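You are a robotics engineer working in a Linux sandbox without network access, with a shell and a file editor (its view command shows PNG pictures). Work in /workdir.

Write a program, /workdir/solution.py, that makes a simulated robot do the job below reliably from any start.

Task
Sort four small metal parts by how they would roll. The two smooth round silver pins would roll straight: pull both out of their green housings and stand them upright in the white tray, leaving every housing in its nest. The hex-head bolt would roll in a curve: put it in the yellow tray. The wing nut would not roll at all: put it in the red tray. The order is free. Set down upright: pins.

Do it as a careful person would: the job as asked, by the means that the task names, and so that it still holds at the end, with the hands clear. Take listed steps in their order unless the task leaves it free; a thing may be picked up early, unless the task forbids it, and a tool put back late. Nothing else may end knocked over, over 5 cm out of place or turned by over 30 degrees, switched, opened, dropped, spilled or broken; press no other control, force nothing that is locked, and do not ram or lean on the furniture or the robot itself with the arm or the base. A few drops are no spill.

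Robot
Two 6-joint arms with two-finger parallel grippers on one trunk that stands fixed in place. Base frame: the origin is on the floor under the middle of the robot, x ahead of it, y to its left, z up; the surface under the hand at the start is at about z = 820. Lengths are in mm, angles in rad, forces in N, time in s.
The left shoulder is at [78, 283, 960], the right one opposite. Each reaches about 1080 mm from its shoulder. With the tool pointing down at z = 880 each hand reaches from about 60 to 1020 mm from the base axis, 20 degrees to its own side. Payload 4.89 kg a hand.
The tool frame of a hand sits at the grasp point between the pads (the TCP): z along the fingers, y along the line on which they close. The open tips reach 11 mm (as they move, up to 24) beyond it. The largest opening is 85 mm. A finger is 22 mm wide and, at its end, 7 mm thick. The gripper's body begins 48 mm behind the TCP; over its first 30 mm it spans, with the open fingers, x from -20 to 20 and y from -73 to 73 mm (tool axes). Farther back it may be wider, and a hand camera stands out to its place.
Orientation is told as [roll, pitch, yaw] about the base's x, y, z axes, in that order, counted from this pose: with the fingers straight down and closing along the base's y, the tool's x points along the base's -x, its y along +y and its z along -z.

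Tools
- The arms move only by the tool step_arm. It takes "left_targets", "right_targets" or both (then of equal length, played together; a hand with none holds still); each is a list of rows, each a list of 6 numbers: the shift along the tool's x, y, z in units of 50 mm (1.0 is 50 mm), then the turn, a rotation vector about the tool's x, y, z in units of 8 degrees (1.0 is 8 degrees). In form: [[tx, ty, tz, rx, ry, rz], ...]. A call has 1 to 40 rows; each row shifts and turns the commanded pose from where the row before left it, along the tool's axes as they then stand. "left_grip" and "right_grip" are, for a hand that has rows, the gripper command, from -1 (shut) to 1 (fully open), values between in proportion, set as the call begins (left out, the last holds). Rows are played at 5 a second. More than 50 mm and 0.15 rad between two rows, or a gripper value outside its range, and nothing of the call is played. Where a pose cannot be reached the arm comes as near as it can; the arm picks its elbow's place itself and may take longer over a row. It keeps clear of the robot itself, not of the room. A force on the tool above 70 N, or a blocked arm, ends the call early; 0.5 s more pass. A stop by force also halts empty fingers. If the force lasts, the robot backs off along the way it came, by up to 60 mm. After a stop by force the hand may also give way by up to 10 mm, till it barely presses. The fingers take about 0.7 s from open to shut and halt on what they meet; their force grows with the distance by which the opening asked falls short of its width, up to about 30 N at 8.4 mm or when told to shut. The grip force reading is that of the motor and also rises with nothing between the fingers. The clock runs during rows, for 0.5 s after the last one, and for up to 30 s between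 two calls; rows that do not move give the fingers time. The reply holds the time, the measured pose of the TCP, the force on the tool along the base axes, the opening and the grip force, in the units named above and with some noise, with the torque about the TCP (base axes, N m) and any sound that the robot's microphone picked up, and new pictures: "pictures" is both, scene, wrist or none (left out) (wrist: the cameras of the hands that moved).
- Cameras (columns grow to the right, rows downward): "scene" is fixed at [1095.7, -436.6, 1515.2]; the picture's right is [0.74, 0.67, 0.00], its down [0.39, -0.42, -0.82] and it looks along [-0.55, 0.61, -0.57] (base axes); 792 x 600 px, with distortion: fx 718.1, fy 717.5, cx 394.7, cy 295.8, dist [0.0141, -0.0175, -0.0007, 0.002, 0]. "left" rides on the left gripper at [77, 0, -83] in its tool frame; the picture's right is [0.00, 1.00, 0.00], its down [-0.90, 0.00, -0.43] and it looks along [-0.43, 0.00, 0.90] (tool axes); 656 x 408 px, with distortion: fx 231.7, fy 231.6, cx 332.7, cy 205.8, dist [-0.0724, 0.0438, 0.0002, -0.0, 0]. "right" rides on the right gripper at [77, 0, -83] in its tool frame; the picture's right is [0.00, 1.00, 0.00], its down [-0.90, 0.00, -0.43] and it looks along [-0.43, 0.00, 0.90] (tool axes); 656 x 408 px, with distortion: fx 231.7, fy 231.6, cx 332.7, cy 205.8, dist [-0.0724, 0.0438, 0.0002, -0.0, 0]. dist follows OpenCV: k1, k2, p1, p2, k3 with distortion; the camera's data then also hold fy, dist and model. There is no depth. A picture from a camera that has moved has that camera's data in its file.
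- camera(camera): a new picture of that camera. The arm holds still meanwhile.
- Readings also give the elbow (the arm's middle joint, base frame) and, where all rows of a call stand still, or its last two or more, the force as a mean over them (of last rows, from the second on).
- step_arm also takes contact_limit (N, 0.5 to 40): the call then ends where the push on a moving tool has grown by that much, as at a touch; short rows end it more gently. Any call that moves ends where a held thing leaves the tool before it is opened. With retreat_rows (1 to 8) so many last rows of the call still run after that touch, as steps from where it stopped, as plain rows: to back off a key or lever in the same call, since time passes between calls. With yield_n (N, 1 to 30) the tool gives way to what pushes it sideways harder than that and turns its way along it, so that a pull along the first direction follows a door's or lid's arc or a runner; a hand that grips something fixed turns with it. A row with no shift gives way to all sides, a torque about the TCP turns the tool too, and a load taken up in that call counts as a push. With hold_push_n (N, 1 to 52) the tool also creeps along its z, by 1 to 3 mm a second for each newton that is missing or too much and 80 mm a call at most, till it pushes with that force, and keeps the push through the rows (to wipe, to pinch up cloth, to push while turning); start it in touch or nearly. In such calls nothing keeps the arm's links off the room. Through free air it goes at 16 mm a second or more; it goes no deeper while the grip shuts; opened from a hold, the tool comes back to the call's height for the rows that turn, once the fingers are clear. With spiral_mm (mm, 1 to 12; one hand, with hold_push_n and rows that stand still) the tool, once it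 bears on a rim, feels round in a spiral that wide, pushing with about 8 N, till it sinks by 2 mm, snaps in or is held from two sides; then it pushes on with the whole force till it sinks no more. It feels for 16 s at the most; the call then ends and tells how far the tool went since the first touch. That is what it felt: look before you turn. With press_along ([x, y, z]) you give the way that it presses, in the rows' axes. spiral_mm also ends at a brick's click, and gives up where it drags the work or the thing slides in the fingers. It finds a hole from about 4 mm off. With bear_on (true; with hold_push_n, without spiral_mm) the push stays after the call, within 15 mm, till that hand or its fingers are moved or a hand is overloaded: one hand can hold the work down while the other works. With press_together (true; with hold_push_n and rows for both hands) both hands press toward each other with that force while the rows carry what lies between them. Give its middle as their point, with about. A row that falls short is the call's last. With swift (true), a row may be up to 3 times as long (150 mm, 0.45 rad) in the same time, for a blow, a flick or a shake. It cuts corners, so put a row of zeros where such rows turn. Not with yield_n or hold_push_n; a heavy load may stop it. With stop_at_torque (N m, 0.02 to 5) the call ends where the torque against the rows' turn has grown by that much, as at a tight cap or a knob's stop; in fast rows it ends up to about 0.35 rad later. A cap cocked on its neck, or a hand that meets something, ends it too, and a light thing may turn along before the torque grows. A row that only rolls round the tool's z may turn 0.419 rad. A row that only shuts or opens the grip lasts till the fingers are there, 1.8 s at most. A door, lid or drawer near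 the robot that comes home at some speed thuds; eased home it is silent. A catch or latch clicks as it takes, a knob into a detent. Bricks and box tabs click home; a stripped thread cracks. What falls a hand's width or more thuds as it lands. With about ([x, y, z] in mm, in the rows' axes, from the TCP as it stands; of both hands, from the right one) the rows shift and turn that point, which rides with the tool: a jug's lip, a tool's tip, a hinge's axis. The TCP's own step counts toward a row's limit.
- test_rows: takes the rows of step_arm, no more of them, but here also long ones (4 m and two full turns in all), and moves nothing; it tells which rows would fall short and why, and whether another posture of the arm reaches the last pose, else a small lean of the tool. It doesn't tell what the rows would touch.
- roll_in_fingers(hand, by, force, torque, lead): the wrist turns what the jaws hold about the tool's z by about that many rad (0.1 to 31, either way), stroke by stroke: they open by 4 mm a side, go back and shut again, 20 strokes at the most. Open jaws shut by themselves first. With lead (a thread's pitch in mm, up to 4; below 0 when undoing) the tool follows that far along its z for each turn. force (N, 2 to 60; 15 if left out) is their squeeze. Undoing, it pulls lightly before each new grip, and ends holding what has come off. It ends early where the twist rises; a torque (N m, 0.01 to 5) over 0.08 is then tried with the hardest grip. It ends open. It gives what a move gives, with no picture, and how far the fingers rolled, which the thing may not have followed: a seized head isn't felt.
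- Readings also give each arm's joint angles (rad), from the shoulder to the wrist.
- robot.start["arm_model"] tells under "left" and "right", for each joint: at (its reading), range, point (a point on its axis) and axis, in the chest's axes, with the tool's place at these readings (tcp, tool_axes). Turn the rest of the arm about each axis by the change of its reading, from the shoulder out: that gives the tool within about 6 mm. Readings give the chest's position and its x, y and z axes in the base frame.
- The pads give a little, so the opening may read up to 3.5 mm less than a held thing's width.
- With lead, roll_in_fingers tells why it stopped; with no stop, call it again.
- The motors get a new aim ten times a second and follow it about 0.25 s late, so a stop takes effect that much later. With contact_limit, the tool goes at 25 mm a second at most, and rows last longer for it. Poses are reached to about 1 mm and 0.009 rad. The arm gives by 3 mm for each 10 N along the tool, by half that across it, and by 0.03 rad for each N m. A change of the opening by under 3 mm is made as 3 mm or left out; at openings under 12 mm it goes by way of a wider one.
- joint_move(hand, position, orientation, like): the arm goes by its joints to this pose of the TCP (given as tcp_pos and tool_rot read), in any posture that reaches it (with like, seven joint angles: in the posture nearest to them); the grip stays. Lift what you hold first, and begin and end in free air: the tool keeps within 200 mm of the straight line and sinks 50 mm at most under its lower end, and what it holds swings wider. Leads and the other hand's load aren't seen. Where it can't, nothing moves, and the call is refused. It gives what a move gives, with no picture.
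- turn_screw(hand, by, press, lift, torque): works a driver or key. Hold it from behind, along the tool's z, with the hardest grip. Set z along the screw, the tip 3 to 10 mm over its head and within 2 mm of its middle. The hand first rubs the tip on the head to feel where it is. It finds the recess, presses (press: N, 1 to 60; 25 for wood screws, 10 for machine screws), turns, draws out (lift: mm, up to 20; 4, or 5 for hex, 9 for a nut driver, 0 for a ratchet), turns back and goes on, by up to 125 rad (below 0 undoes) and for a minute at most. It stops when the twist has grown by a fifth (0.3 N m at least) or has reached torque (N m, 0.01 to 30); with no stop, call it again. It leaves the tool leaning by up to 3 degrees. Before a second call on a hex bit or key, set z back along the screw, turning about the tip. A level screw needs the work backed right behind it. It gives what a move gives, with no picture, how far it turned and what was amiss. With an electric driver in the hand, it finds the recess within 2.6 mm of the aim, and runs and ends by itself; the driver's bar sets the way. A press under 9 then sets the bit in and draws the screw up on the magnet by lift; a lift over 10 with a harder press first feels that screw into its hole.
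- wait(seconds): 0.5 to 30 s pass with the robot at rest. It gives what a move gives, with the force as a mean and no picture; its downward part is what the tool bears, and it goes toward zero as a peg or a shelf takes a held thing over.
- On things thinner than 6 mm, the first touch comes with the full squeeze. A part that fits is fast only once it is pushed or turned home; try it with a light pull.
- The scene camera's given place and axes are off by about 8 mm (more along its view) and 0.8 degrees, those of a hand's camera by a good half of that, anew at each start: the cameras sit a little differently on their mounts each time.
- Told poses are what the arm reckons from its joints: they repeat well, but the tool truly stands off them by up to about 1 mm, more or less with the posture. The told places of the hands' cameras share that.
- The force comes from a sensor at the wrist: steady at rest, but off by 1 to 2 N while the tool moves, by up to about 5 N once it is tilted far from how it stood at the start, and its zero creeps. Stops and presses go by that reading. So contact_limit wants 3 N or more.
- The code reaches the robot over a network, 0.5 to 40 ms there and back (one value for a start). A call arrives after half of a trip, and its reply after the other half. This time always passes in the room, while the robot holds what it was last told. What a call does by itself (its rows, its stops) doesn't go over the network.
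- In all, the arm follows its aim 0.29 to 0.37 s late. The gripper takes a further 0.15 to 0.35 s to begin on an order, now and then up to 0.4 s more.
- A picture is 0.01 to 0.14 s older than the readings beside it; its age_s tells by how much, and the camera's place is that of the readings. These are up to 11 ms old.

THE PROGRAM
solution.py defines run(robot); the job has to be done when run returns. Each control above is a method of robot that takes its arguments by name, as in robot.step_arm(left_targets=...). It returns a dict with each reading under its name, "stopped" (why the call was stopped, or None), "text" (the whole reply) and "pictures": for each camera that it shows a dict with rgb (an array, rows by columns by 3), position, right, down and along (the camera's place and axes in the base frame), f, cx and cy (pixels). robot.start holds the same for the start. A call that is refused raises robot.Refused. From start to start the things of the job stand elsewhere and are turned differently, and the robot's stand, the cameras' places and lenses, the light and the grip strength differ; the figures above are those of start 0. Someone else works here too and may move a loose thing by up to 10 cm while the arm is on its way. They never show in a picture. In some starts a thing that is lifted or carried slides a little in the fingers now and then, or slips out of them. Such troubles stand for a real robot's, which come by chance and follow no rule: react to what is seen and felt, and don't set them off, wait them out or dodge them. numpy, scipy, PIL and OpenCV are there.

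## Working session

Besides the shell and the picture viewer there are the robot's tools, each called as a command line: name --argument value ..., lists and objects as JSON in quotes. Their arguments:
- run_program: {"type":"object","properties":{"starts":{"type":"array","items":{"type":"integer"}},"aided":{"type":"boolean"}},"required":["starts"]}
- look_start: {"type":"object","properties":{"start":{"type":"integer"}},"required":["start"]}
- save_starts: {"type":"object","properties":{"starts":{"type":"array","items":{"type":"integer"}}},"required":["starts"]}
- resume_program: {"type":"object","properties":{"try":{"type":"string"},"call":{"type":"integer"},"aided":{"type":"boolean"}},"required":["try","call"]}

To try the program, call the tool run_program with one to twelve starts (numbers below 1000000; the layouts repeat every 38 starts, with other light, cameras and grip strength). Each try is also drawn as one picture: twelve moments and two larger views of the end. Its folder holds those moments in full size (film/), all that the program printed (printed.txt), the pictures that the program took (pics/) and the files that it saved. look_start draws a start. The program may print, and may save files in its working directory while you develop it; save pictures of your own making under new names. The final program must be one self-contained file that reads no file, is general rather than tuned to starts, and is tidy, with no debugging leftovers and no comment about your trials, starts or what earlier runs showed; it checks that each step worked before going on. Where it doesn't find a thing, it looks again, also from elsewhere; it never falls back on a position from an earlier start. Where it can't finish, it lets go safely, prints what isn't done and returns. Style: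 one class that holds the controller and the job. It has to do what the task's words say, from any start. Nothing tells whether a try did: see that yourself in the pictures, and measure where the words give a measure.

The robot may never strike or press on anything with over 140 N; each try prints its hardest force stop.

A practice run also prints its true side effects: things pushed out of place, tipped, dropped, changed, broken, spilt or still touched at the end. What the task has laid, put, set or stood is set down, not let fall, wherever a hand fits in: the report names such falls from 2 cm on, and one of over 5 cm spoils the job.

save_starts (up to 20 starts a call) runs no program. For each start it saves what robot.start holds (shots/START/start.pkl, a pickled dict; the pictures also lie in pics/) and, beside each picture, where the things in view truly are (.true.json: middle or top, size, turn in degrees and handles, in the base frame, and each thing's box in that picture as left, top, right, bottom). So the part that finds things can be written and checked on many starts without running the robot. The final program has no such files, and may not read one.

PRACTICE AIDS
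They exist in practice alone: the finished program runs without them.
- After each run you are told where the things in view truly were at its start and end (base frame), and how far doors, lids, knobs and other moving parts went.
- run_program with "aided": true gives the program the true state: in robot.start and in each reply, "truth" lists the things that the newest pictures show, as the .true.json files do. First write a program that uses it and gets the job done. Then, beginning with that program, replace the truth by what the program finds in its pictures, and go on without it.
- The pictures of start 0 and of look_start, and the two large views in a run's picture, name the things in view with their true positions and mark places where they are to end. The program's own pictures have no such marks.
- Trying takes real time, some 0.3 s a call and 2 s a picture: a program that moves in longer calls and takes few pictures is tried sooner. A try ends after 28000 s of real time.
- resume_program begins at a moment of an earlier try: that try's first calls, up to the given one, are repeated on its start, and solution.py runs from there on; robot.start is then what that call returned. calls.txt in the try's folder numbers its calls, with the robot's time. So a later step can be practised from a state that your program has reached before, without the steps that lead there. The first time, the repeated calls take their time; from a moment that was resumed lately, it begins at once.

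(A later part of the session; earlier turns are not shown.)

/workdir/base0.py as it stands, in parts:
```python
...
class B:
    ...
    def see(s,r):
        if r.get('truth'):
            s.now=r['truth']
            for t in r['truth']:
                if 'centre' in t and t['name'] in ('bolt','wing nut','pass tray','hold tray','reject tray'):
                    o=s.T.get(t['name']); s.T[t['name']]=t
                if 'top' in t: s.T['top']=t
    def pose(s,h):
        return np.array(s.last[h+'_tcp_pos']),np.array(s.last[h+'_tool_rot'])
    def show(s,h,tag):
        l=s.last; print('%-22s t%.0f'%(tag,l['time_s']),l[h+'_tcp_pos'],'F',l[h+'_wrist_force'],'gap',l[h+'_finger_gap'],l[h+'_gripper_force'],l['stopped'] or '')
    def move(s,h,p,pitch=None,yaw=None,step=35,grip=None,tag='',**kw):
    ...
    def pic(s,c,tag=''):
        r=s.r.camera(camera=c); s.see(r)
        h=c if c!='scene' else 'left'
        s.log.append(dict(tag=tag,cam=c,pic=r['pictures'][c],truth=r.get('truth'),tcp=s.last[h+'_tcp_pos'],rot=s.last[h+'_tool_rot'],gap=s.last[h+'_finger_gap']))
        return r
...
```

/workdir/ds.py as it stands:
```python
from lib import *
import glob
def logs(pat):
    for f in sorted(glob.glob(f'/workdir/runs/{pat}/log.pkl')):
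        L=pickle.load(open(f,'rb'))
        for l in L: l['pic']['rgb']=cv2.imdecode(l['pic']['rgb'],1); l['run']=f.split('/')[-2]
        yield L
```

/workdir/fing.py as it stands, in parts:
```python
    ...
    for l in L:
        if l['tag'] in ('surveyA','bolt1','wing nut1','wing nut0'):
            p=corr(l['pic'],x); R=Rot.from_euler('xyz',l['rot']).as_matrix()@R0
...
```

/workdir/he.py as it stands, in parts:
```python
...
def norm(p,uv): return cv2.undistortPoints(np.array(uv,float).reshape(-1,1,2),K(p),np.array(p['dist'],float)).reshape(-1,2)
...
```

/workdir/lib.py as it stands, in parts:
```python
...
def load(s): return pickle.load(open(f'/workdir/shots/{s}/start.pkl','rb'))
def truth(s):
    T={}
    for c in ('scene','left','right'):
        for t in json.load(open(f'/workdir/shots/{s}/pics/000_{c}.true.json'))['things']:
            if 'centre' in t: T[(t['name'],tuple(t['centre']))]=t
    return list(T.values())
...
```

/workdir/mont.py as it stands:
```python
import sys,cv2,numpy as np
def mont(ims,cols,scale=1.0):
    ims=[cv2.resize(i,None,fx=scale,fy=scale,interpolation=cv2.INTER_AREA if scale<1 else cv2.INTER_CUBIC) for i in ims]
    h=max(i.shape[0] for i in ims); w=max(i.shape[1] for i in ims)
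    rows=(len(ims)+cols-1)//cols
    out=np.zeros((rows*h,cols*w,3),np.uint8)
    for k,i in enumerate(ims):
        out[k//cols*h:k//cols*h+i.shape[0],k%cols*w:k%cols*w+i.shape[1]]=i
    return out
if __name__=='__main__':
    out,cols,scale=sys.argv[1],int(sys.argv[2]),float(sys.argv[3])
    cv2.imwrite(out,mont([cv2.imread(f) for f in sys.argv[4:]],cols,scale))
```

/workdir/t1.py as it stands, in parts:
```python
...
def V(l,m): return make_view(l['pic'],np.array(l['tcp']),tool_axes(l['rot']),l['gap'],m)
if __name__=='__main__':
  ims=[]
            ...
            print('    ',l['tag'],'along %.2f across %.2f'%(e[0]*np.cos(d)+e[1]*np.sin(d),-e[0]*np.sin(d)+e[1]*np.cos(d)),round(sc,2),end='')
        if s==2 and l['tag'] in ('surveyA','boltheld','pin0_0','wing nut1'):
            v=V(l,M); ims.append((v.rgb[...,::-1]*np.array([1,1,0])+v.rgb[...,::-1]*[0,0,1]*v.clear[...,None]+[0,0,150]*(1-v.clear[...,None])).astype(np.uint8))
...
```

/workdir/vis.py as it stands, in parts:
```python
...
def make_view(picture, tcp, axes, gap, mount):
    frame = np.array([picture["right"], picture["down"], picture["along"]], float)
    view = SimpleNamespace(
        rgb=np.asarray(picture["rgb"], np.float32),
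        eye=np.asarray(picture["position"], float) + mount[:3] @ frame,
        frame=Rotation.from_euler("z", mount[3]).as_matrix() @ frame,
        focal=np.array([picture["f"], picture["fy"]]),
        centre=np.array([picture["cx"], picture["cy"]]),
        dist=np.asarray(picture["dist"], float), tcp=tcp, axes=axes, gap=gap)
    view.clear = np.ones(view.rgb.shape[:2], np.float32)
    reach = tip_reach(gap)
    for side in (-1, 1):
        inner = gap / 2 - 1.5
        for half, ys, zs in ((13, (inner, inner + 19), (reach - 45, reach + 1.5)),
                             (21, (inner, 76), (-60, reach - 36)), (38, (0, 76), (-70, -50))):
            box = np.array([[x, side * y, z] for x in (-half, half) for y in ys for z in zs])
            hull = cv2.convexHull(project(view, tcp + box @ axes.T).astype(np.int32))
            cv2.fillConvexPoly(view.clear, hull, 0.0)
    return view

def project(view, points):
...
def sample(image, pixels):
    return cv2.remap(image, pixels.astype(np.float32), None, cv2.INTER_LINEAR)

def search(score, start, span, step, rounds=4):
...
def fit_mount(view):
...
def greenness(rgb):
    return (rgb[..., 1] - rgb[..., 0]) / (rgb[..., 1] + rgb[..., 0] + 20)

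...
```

View /workdir/v/m1.png

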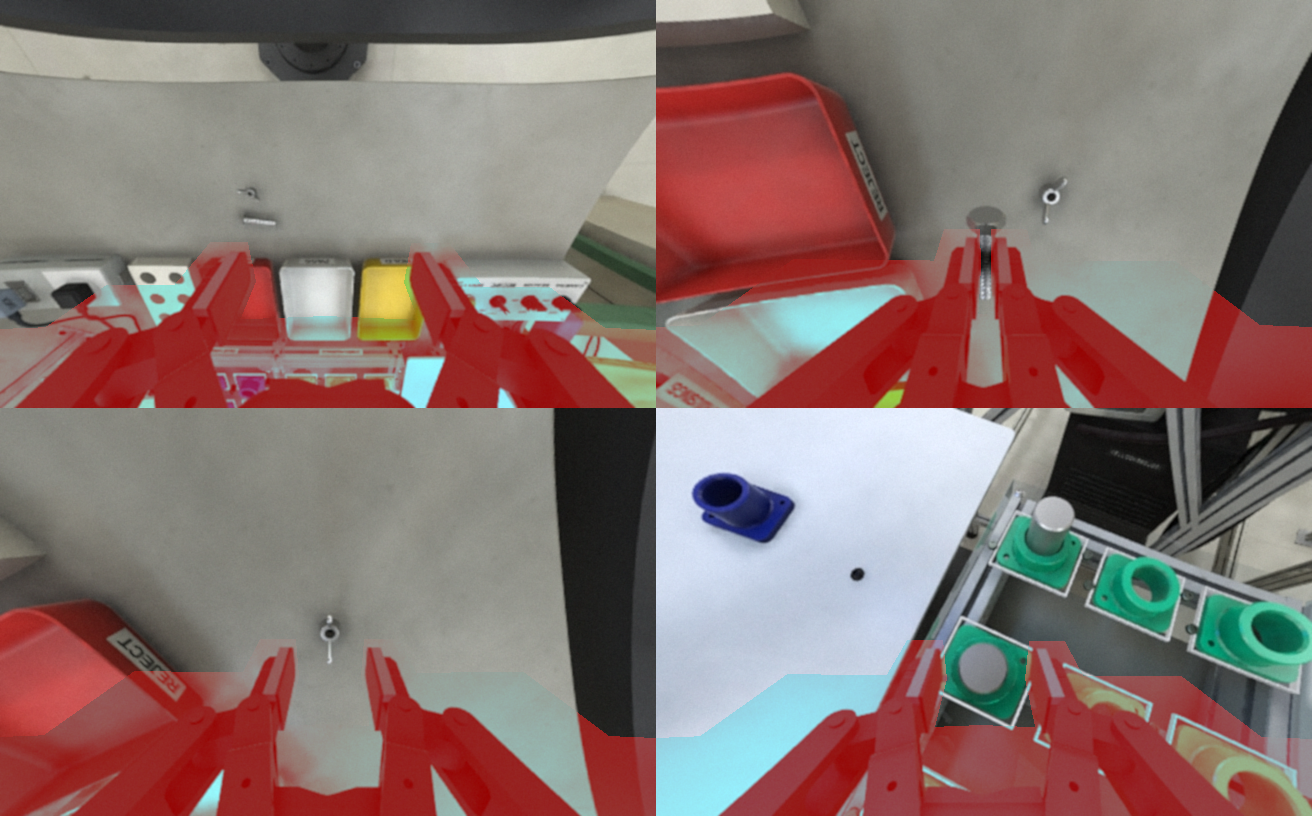

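```bash
cd /workdir; python3 - <<'E'
s=open('vis.py').read()
a=s.index('        for half, ys, zs in'); b=s.index('            hull =')
s=s[:a]+'''        pad = [(13, y, z) for y in (inner, inner + 18) for z in (reach - 45, reach + 1.5)]
        links = [(20, y, z) for y, z in ((inner, reach - 42), (inner + 34, reach - 42), (inner, -70), (76, -70))]
        body = [(22, y, z) for y in (0, 40) for z in (-47, -70)]
        for corners in (pad, links, body):
            box = np.array([[x * s, side * y, z] for x, y, z in corners for s in (-1, 1)])
'''+s[b:]
s+='''

TABLE_Z=820.0
TRAY_HALF=np.array([95.0,62.5]); TRAY_RIM_Z=855.0

def place(shape, poses):
    """Model points (n, 3) at each of the poses (x, y, yaw)."""
    poses = np.atleast_2d(poses)
    cos, sin = np.cos(poses[:, 2:3]), np.sin(poses[:, 2:3])
    x = poses[:, :1] + cos * shape[:, 0] - sin * shape[:, 1]
    y = poses[:, 1:2] + sin * shape[:, 0] + cos * shape[:, 1]
    return np.stack([x, y, np.broadcast_to(shape[:, 2], x.shape)], -1)

def plan(view, centre, half, z, cell):
    """Points of a level grid and their pixels."""
    xs, ys = (np.arange(c - h, c + h + cell, cell) for c, h in zip(centre, np.broadcast_to(half, 2)))
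    grid = np.stack([*np.meshgrid(xs, ys), np.full((len(ys), len(xs)), z)], -1)
    return grid, project(view, grid)

def tint(rgb, colour):
    red, green, blue = np.moveaxis(rgb, -1, 0)
    return {"red": red - np.maximum(green, blue), "yellow": np.minimum(red, green) - blue,
            "green": green - red, "white": rgb.min(-1)}[colour]

def tray_outline(grow):
    long, short = TRAY_HALF + grow
    t = np.linspace(-1, 1, 16)
    sides = [np.c_[t * 80, 0 * t + s * short] for s in (-1, 1)] + [np.c_[0 * t + s * long, t * 48] for s in (-1, 1)]
    return np.c_[np.vstack(sides), np.full(64, TRAY_RIM_Z)]

def find_tray(view, colour, centre, half):
    shade = cv2.GaussianBlur(tint(view.rgb, colour), (0, 0), 0.6)
    cell = 3.0
    grid, pixels = plan(view, centre, np.add(half, 120), TRAY_RIM_Z, cell)
    flat, seen = sample(shade, pixels), sample(view.clear, pixels) > 0.99
    seen = cv2.erode(seen.astype(np.uint8), np.ones((5, 5), np.uint8))
    steps = [cv2.Sobel(flat, cv2.CV_32F, *d) / 4 * seen for d in ((1, 0), (0, 1))]
    size = np.hypot(*steps) + 15
    steps = np.dstack([s / size for s in steps])
    rim, outside, floor = tray_outline(-1.5), tray_outline(3.0), tray_outline(-35.0)
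    guesses = []
    for yaw in np.radians(np.arange(-90, 90, 3)):
        inner, outer = (place(s, [0, 0, yaw])[0, :, :2] for s in (rim, outside))
        pattern = np.zeros((81, 81, 2), np.float32)
        cells = np.round((inner + outer) / 2 / cell).astype(int) + 40
        pattern[cells[:, 1], cells[:, 0]] = inner - outer
        match = cv2.matchTemplate(steps, pattern, cv2.TM_CCORR)
        for _ in range(3):
            _, value, _, (col, row) = cv2.minMaxLoc(match)
            guesses.append((value, *grid[row + 40, col + 40, :2], yaw))
            cv2.circle(match, (col, row), 12, 0.0, -1)

    def score(poses):
        inner, outer = project(view, place(rim, poses)), project(view, place(outside, poses))
        seen = (sample(view.clear, inner) * sample(view.clear, outer)).reshape(-1, 4, 16)
        step = np.tanh((sample(shade, inner) - sample(shade, outer)) / 20).reshape(-1, 4, 16)
        sides = np.sort((step * seen).sum(2) / (seen.sum(2) + 2), axis=1)
        return sides @ [0.3, 0.3, 0.2, 0.2]

    fits = []
    for _, *guess in sorted(guesses, reverse=True)[:20]:
        pose, value = search(score, guess, [4, 4, 0.03], [2, 2, 0.015], 3)
        pixels = project(view, place(floor, pose))
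        inside = sample(view.rgb, pixels)[sample(view.clear, pixels) > 0.99]
        if len(inside) > 10 and colour_of(np.median(inside, 0)) == colour:
            fits.append((value, pose))
    return sorted(fits,key=lambda f:-f[0])

def colour_of(rgb):
    best = max(("red", "yellow"), key=lambda c: tint(rgb, c))
    return best if tint(rgb, best) > 0.3 * rgb.max() else "white"
'''
open('vis.py','w').write(s)
E
cat > t2.py <<'E'
from t1 import *
names={'red':'reject tray','yellow':'hold tray','white':'pass tray'}
def ttray(T,c):
    for t in T:
        if t['name']==names[c] and ('centre' in t or 'top' in t): return np.array([*(t.get('centre') or t['top'])[:2],np.radians(t['yaw']+90)])
def rep(v,T,c,centre,half):
    f=find_tray(v,c,centre,half); t=ttray(T,c)
    if t is None: return '%s ?'%c
    good=[x for x in f if np.linalg.norm(x[1][:2]-t[:2])<15]; bad=[x for x in f if np.linalg.norm(x[1][:2]-t[:2])>=15]
    e=good[0][1]-t if good else np.zeros(3)
    return '%s %.2f/%.2f (%.0f %.0f %.0f)'%(c[0],good[0][0] if good else 0,bad[0][0] if bad else 0,e[0],e[1],(np.degrees(e[2])+90)%180-90)
if __name__=='__main__':
  for L in logs('004_*'):
    M=fit_mount(V(L[0],np.zeros(4)))[0]; T=L[1]['truth']; o=[]
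    for l in L:
        v=V(l,M)
        if l['tag'] in('surveyB','final'): o+=[rep(v,T,c,[560,30],[200,350]) for c in names]
        c={'boltover':'yellow','wing nutover':'red','pin0_over':'white','pin1_over':'white','pin1_done':'white'}.get(l['tag'])
        if c: o.append(rep(v,T,c,l['tcp'][:2],110))
    print(L[0]['run'][4:],' | '.join(o))
  for s in range(38):
    st=load(s); T=json.load(open(f'shots/{s}/pics/000_right.true.json'))['things']+truth(s); o=[]
    h='right'
    l=dict(pic=st['pictures'][h],tcp=st[h+'_tcp_pos'],rot=st[h+'_tool_rot'],gap=st[h+'_finger_gap'])
    M,sc=fit_mount(V(l,np.zeros(4))); v=V(l,M)
    print(s,round(sc,2),' | '.join(rep(v,T,c,[560,30],[200,350]) for c in names))
E
time python3 t2.py
```

```text
start16 r 0.84/0.39 (1 0 -1) | y 0.89/0.41 (2 -0 -0) | w 0.89/0.51 (2 0 -0) | y 0.62/0.42 (2 0 0) | r 0.79/0.45 (1 -0 -1) | w 0.49/0.42 (-0 2 -1) | w 0.77/0.44 (1 -1 1) | w 0.82/0.39 (1 1 -1) | r 0.84/0.39 (2 0 -1) | y 0.89/0.40 (2 0 -0) | w 0.89/0.46 (2 0 -0)
start18 r 0.84/0.40 (-2 0 1) | y 0.81/0.42 (-2 -3 -2) | w 0.89/0.51 (-2 -1 -0) | y 0.63/0.42 (-0 -2 -0) | r 0.78/0.53 (-1 -2 -0) | w 0.50/0.42 (2 4 -2) | w 0.69/0.50 (2 2 0) | w 0.79/0.43 (2 -1 1) | r 0.85/0.40 (-2 0 1) | y 0.81/0.43 (-1 -2 -2) | w 0.89/0.52 (-2 -1 -0)
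start2 r 0.86/0.43 (0 2 0) | y 0.84/0.45 (-0 -2 0) | w 0.89/0.54 (0 0 0) | y 0.63/0.43 (-1 1 1) | r 0.79/0.49 (-0 -0 -0) | w 0.51/0.46 (0 3 -2) | w 0.81/0.50 (0 0 1) | w 0.83/0.45 (0 2 -0) | r 0.85/0.42 (0 2 1) | y 0.83/0.44 (-2 -2 0) | w 0.89/0.53 (0 -0 0)
start4 r 0.84/0.35 (-2 -0 -1) | y 0.88/0.41 (0 -2 -0) | w 0.89/0.44 (0 -0 0) | y 0.64/0.46 (-0 -1 -0) | r 0.79/0.46 (-1 -0 0) | w 0.50/0.40 (3 3 -1) | w 0.00/0.34 (0 0 0) | w 0.75/0.42 (2 -0 0) | r 0.84/0.38 (-2 -1 -1) | y 0.88/0.40 (0 -2 -0) | w 0.89/0.45 (-0 -0 -0)
start6 r 0.81/0.35 (-4 4 -1) | y 0.86/0.40 (-4 0 -0) | w 0.88/0.46 (-4 2 0) | y 0.63/0.45 (-2 0 0) | r 0.76/0.48 (-2 0 -0) | w 0.51/0.48 (3 2 -1) | w 0.82/0.47 (3 2 0) | w 0.84/0.48 (4 1 -1) | r 0.81/0.36 (-4 4 -1) | y 0.86/0.39 (-4 0 -0) | w 0.88/0.45 (-4 2 0)
start8 r 0.75/0.36 (2 -2 -2) | y 0.88/0.42 (2 -2 0) | w 0.89/0.45 (2 -1 -0) | y 0.63/0.43 (3 -1 -1) | r 0.77/0.42 (0 -2 -1) | w 0.51/0.44 (1 2 -0) | w 0.82/0.44 (1 1 0) | w 0.84/0.47 (1 -1 0) | r 0.77/0.34 (2 -2 -2) | y 0.88/0.39 (2 -2 -0) | w 0.89/0.46 (2 -1 0)
0 0.35 r 0.88/0.39 (-2 0 -0) | y 0.85/0.35 (1 0 -0) | w 0.88/0.54 (-0 0 -0)
1 0.59 r 0.89/0.40 (0 -2 0) | y 0.88/0.41 (0 -2 -0) | w 0.84/0.48 (0 -2 0)
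2 0.36 r 0.86/0.34 (0 -2 -0) | y 0.85/0.34 (0 -2 -0) | w 0.79/0.49 (0 -2 -0)
3 0.44 r 0.87/0.38 (-0 -2 -1) | y 0.84/0.36 (5 -4 -2) | w 0.83/0.43 (2 -3 -1)
4 0.49 r 0.89/0.37 (0 -1 -0) | y 0.88/0.40 (0 -2 0) | w 0.89/0.57 (0 -0 -0)
5 0.42 r 0.89/0.38 (1 -0 1) | y 0.88/0.41 (0 -1 0) | w 0.89/0.48 (1 -2 1)
6 0.5 r 0.89/0.37 (-2 -0 -0) | y 0.85/0.47 (-2 -2 0) | w 0.89/0.54 (-2 -0 0)
7 0.41 r 0.88/0.37 (1 -2 -0) | y 0.85/0.41 (2 -2 0) | w 0.85/0.45 (2 -0 1)
8 0.47 r 0.85/0.37 (-2 1 -0) | y 0.81/0.36 (-2 0 -0) | w 0.87/0.42 (-2 0 0)
9 0.54 r 0.88/0.38 (-2 2 0) | y 0.87/0.40 (-2 3 0) | w 0.89/0.57 (-2 2 0)
10 0.36 r 0.88/0.39 (0 -2 0) | y 0.87/0.38 (1 -4 0) | w 0.88/0.50 (1 -2 -0)
11 0.48 r 0.88/0.37 (0 -2 0) | y 0.85/0.37 (2 -3 0) | w 0.89/0.40 (2 -2 -0)
12 0.39 r 0.87/0.40 (-2 3 0) | y 0.83/0.38 (-3 3 0) | w 0.86/0.52 (-2 2 0)
13 0.54 r 0.88/0.37 (0 -2 -0) | y 0.85/0.37 (2 -4 0) | w 0.85/0.57 (1 -4 -2)
14 0.4 r 0.89/0.38 (0 -1 0) | y 0.86/0.41 (2 -3 1) | w 0.88/0.59 (2 -2 0)
15 0.34 r 0.87/0.35 (-2 0 -0) | y 0.84/0.38 (-2 -1 -0) | w 0.86/0.52 (-3 -2 -0)
16 0.47 r 0.88/0.35 (-4 -2 0) | y 0.85/0.36 (-2 -4 -1) | w 0.88/0.58 (-3 -3 1)
17 0.56 r 0.88/0.37 (-2 -2 -0) | y 0.87/0.37 (-2 -4 -0) | w 0.88/0.48 (-2 -2 -0)
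18 0.35 r 0.88/0.40 (-4 -3 -0) | y 0.85/0.37 (-2 -5 -0) | w 0.83/0.48 (-4 -3 0)
19 0.53 r 0.89/0.39 (-2 1 0) | y 0.84/0.38 (-4 2 0) | w 0.89/0.56 (-3 2 0)
20 0.49 r 0.89/0.38 (-1 -1 0) | y 0.87/0.38 (-4 -2 0) | w 0.89/0.55 (-2 -2 0)
21 0.55 r 0.84/0.36 (-2 -1 -1) | y 0.56/0.32 (-2 -2 0) | w 0.83/0.52 (-0 -1 -0)
22 0.43 r 0.89/0.40 (0 -2 -0) | y 0.87/0.40 (0 -2 0) | w 0.89/0.58 (0 -2 -0)
23 0.47 r 0.88/0.43 (-2 0 0) | y 0.87/0.39 (-2 0 -0) | w 0.89/0.54 (-2 0 1)
24 0.52 r 0.84/0.33 (0 0 -0) | y 0.53/0.29 (-2 -2 -1) | w 0.87/0.46 (2 -0 1)
25 0.57 r 0.87/0.41 (-6 -0 0) | y 0.58/0.31 (-6 -2 -1) | w 0.87/0.52 (-4 -1 -0)
26 0.37 r 0.86/0.37 (0 -1 -1) | y 0.83/0.35 (4 -1 -1) | w 0.81/0.43 (2 0 -1)
27 0.43 r 0.88/0.36 (-0 -1 0) | y 0.84/0.37 (-0 -2 0) | w 0.89/0.46 (-0 -1 -0)
28 0.51 r 0.88/0.37 (-2 -2 -0) | y 0.87/0.38 (-0 -5 -0) | w 0.88/0.51 (-1 -4 0)
29 0.48 r 0.88/0.36 (-4 0 -0) | y 0.84/0.37 (-2 -1 -0) | w 0.89/0.56 (-3 0 -0)
30 0.46 r 0.88/0.40 (-4 1 -1) | y 0.86/0.38 (1 2 -1) | w 0.86/0.57 (-2 1 -0)
31 0.43 r 0.88/0.36 (-1 -2 -0) | y 0.85/0.36 (-1 -6 0) | w 0.85/0.51 (-1 -4 -0)
32 0.34 r 0.88/0.35 (1 -1 -0) | y 0.85/0.38 (0 -2 0) | w 0.87/0.52 (0 -2 -0)
33 0.42 r 0.89/0.39 (2 -0 0) | y 0.86/0.42 (1 -2 -0) | w 0.89/0.51 (2 -1 -0)
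34 0.43 r 0.88/0.40 (-2 -0 -0) | y 0.86/0.40 (-1 -2 -0) | w 0.88/0.52 (-1 -2 -1)
35 0.31 r 0.88/0.38 (-2 0 0) | y 0.86/0.37 (-2 -1 -0) | w 0.86/0.52 (-2 -1 -1)
36 0.49 r 0.88/0.41 (-2 0 0) | y 0.75/0.37 (-0 2 -0) | w 0.89/0.54 (-2 1 0)
37 0.28 r 0.86/0.36 (0 -2 -0) | y 0.81/0.38 (2 -2 0) | w 0.87/0.43 (2 -2 -1)
real	4m34.319s
user	4m32.974s
sys	0m1.564s
```

```bash
cd /workdir; cat > t3.py <<'E'
from t1 import *
ims=[]
for L in logs('004_*'):
    M=fit_mount(V(L[0],np.zeros(4)))[0]; v=V(L[0],M)
    g,px=plan(v,[340,50],[200,400],828,1.25)
    f=sample(v.rgb,px)*sample(v.clear,px)[...,None]
    f=f.transpose(1,0,2)
    gr=np.log(cv2.GaussianBlur(f.mean(2),(0,0),0.8)+10)
    th=cv2.morphologyEx(gr,cv2.MORPH_TOPHAT,cv2.getStructuringElement(cv2.MORPH_ELLIPSE,(13,13)))
    e=np.hypot(cv2.Sobel(gr,cv2.CV_32F,1,0),cv2.Sobel(gr,cv2.CV_32F,0,1))/8
    ims+=[f[...,::-1].astype(np.uint8)]+[cv2.cvtColor(np.clip(x,0,255).astype(np.uint8),cv2.COLOR_GRAY2BGR) for x in (th*700,e*3000)]
cv2.imwrite('v/m1.png',mont(ims,3,1))
E
python3 t3.py
```

```text
(no output)
```

View /workdir/v/m1.png

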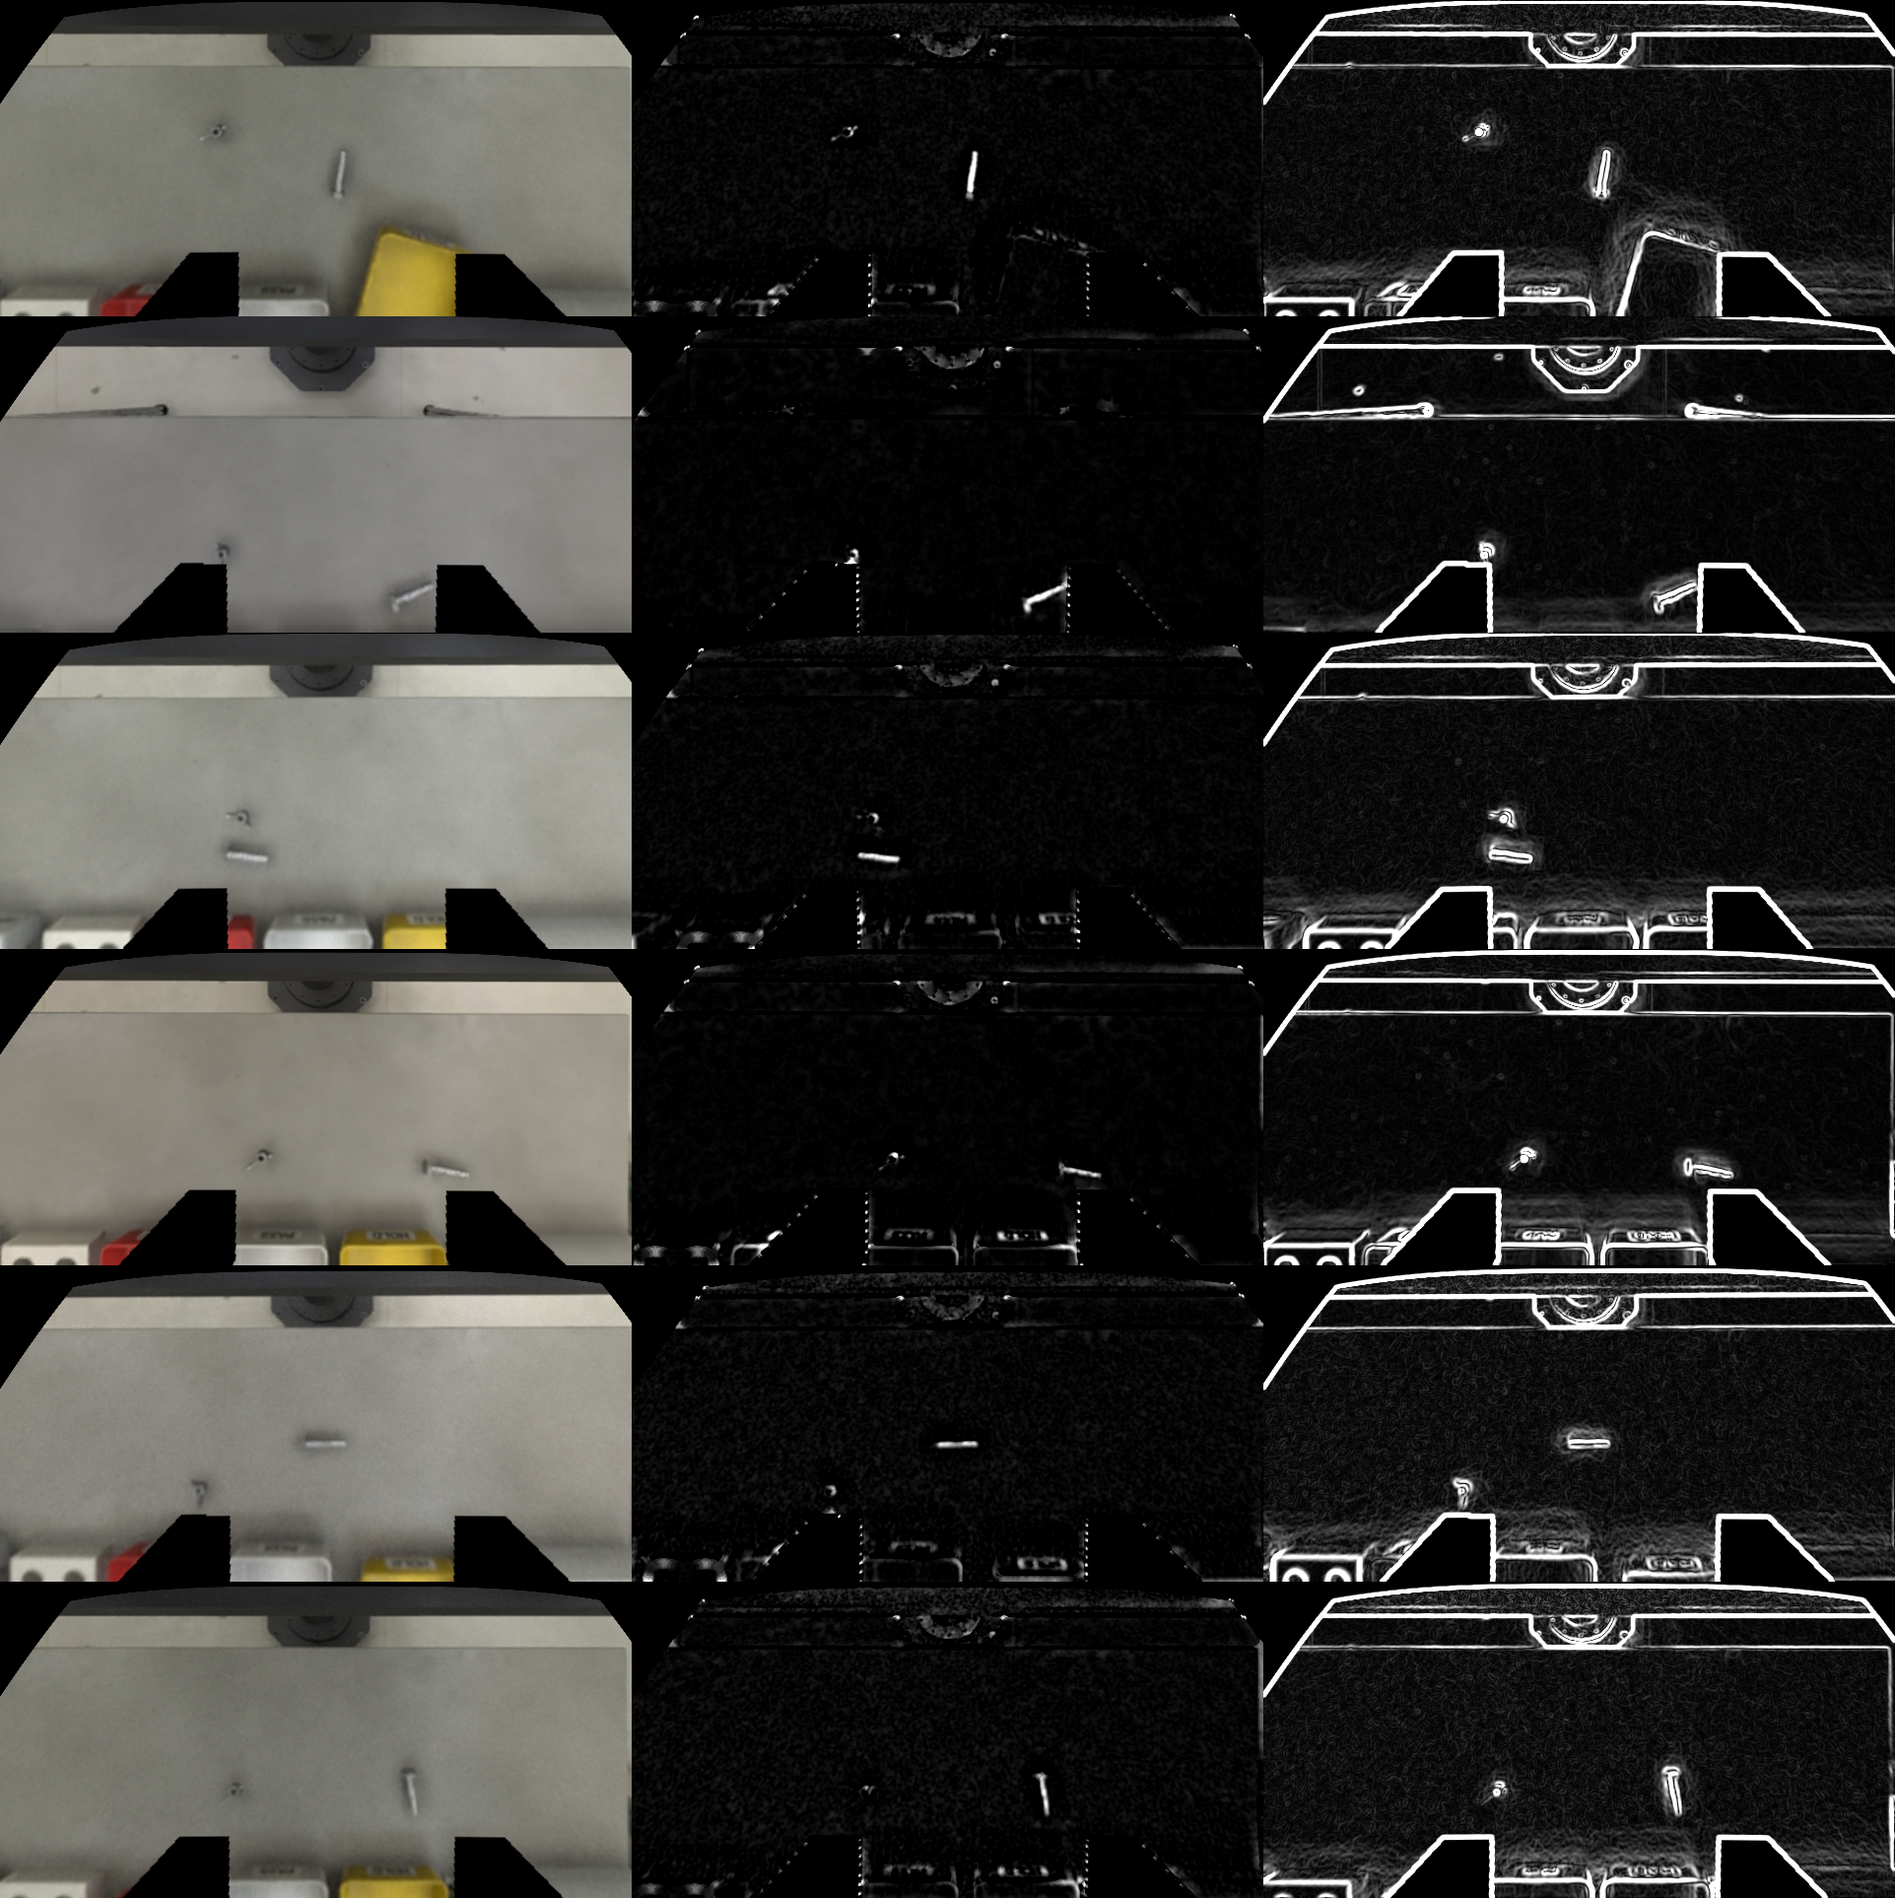

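```bash
cd /workdir; cat > t3.py <<'E'
from t1 import *
ims=[]
for L in logs('004_*'):
    M=fit_mount(V(L[0],np.zeros(4)))[0]
    for l in L:
      if l['tag'] in('bolt0','bolt1','wing nut0','wing nut1','boltdone','wing nutdone'):
        v=V(l,M); t=[t for t in l['truth'] if t['name']==l['tag'].rstrip('01').replace('done','')][0]
        g,px=plan(v,t['centre'][:2],39,t['centre'][2]+1,0.5)
        gr=np.log(v.rgb.mean(2)+20)
        f=sample(gr,px)
        d=cv2.GaussianBlur(f,(0,0),1.2)-cv2.GaussianBlur(f,(0,0),3.5)
        e=np.sqrt(cv2.GaussianBlur(d*d,(0,0),2.0))
        im=sample(v.rgb,px)[...,::-1].astype(np.uint8)
        ims+=[im,cv2.applyColorMap(np.clip(e*5000,0,255).astype(np.uint8),cv2.COLORMAP_TURBO)]
cv2.imwrite('v/m1.png',mont(ims,12,1))
E
python3 t3.py
```

```text
(no output)
```

View /workdir/v/m1.png

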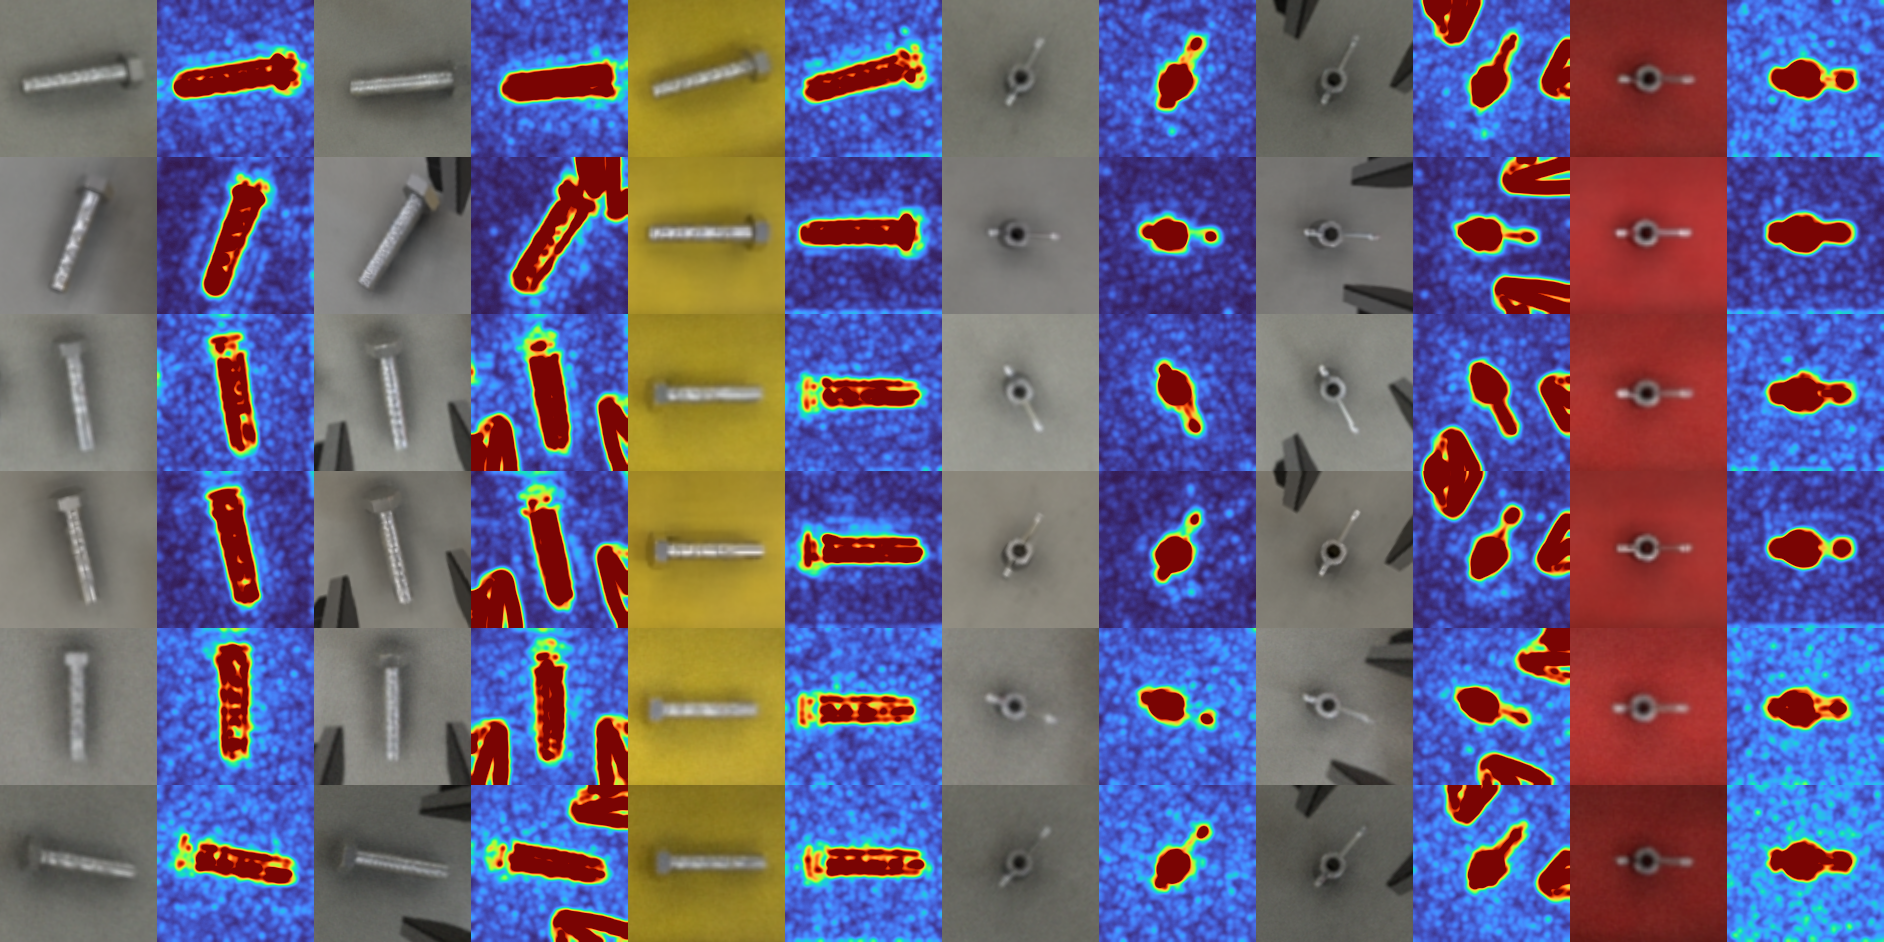

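```bash
cd /workdir; cat > t3.py <<'E'
from t1 import *
ims=[]
for L in logs('004_*'):
    M=fit_mount(V(L[0],np.zeros(4)))[0]
    s=int(L[0]['run'].split('start')[1]); pins=sorted(t['centre'] for t in truth(s) if 'alum' in t['name'])
    for l in L:
      if l['tag'] in('pin0_done','pin1_done','final'):
        v=V(l,M); g,px=plan(v,np.array(pins[0][:2])-[281,124],75,872,0.5)
        ims+=[sample(v.rgb,px)[...,::-1].astype(np.uint8)]
      if l['tag']=='rack':
        v=V(l,M); g,px=plan(v,np.array(pins[0][:2])-[0,80],150,897,1)
        f=sample(v.rgb,px)
        ims+=[f[...,::-1].astype(np.uint8),cv2.applyColorMap(np.clip(greenness(f)*400,0,255).astype(np.uint8),cv2.COLORMAP_TURBO)]
      if l['tag']=='pin1_held':
        ims+=[cv2.resize(l['pic']['rgb'][170:320,255:405,::-1],None,fx=2,fy=2)]
cv2.imwrite('v/m1.png',mont(ims,6,0.9))
E
python3 t3.py
```

```text
(no output)
```

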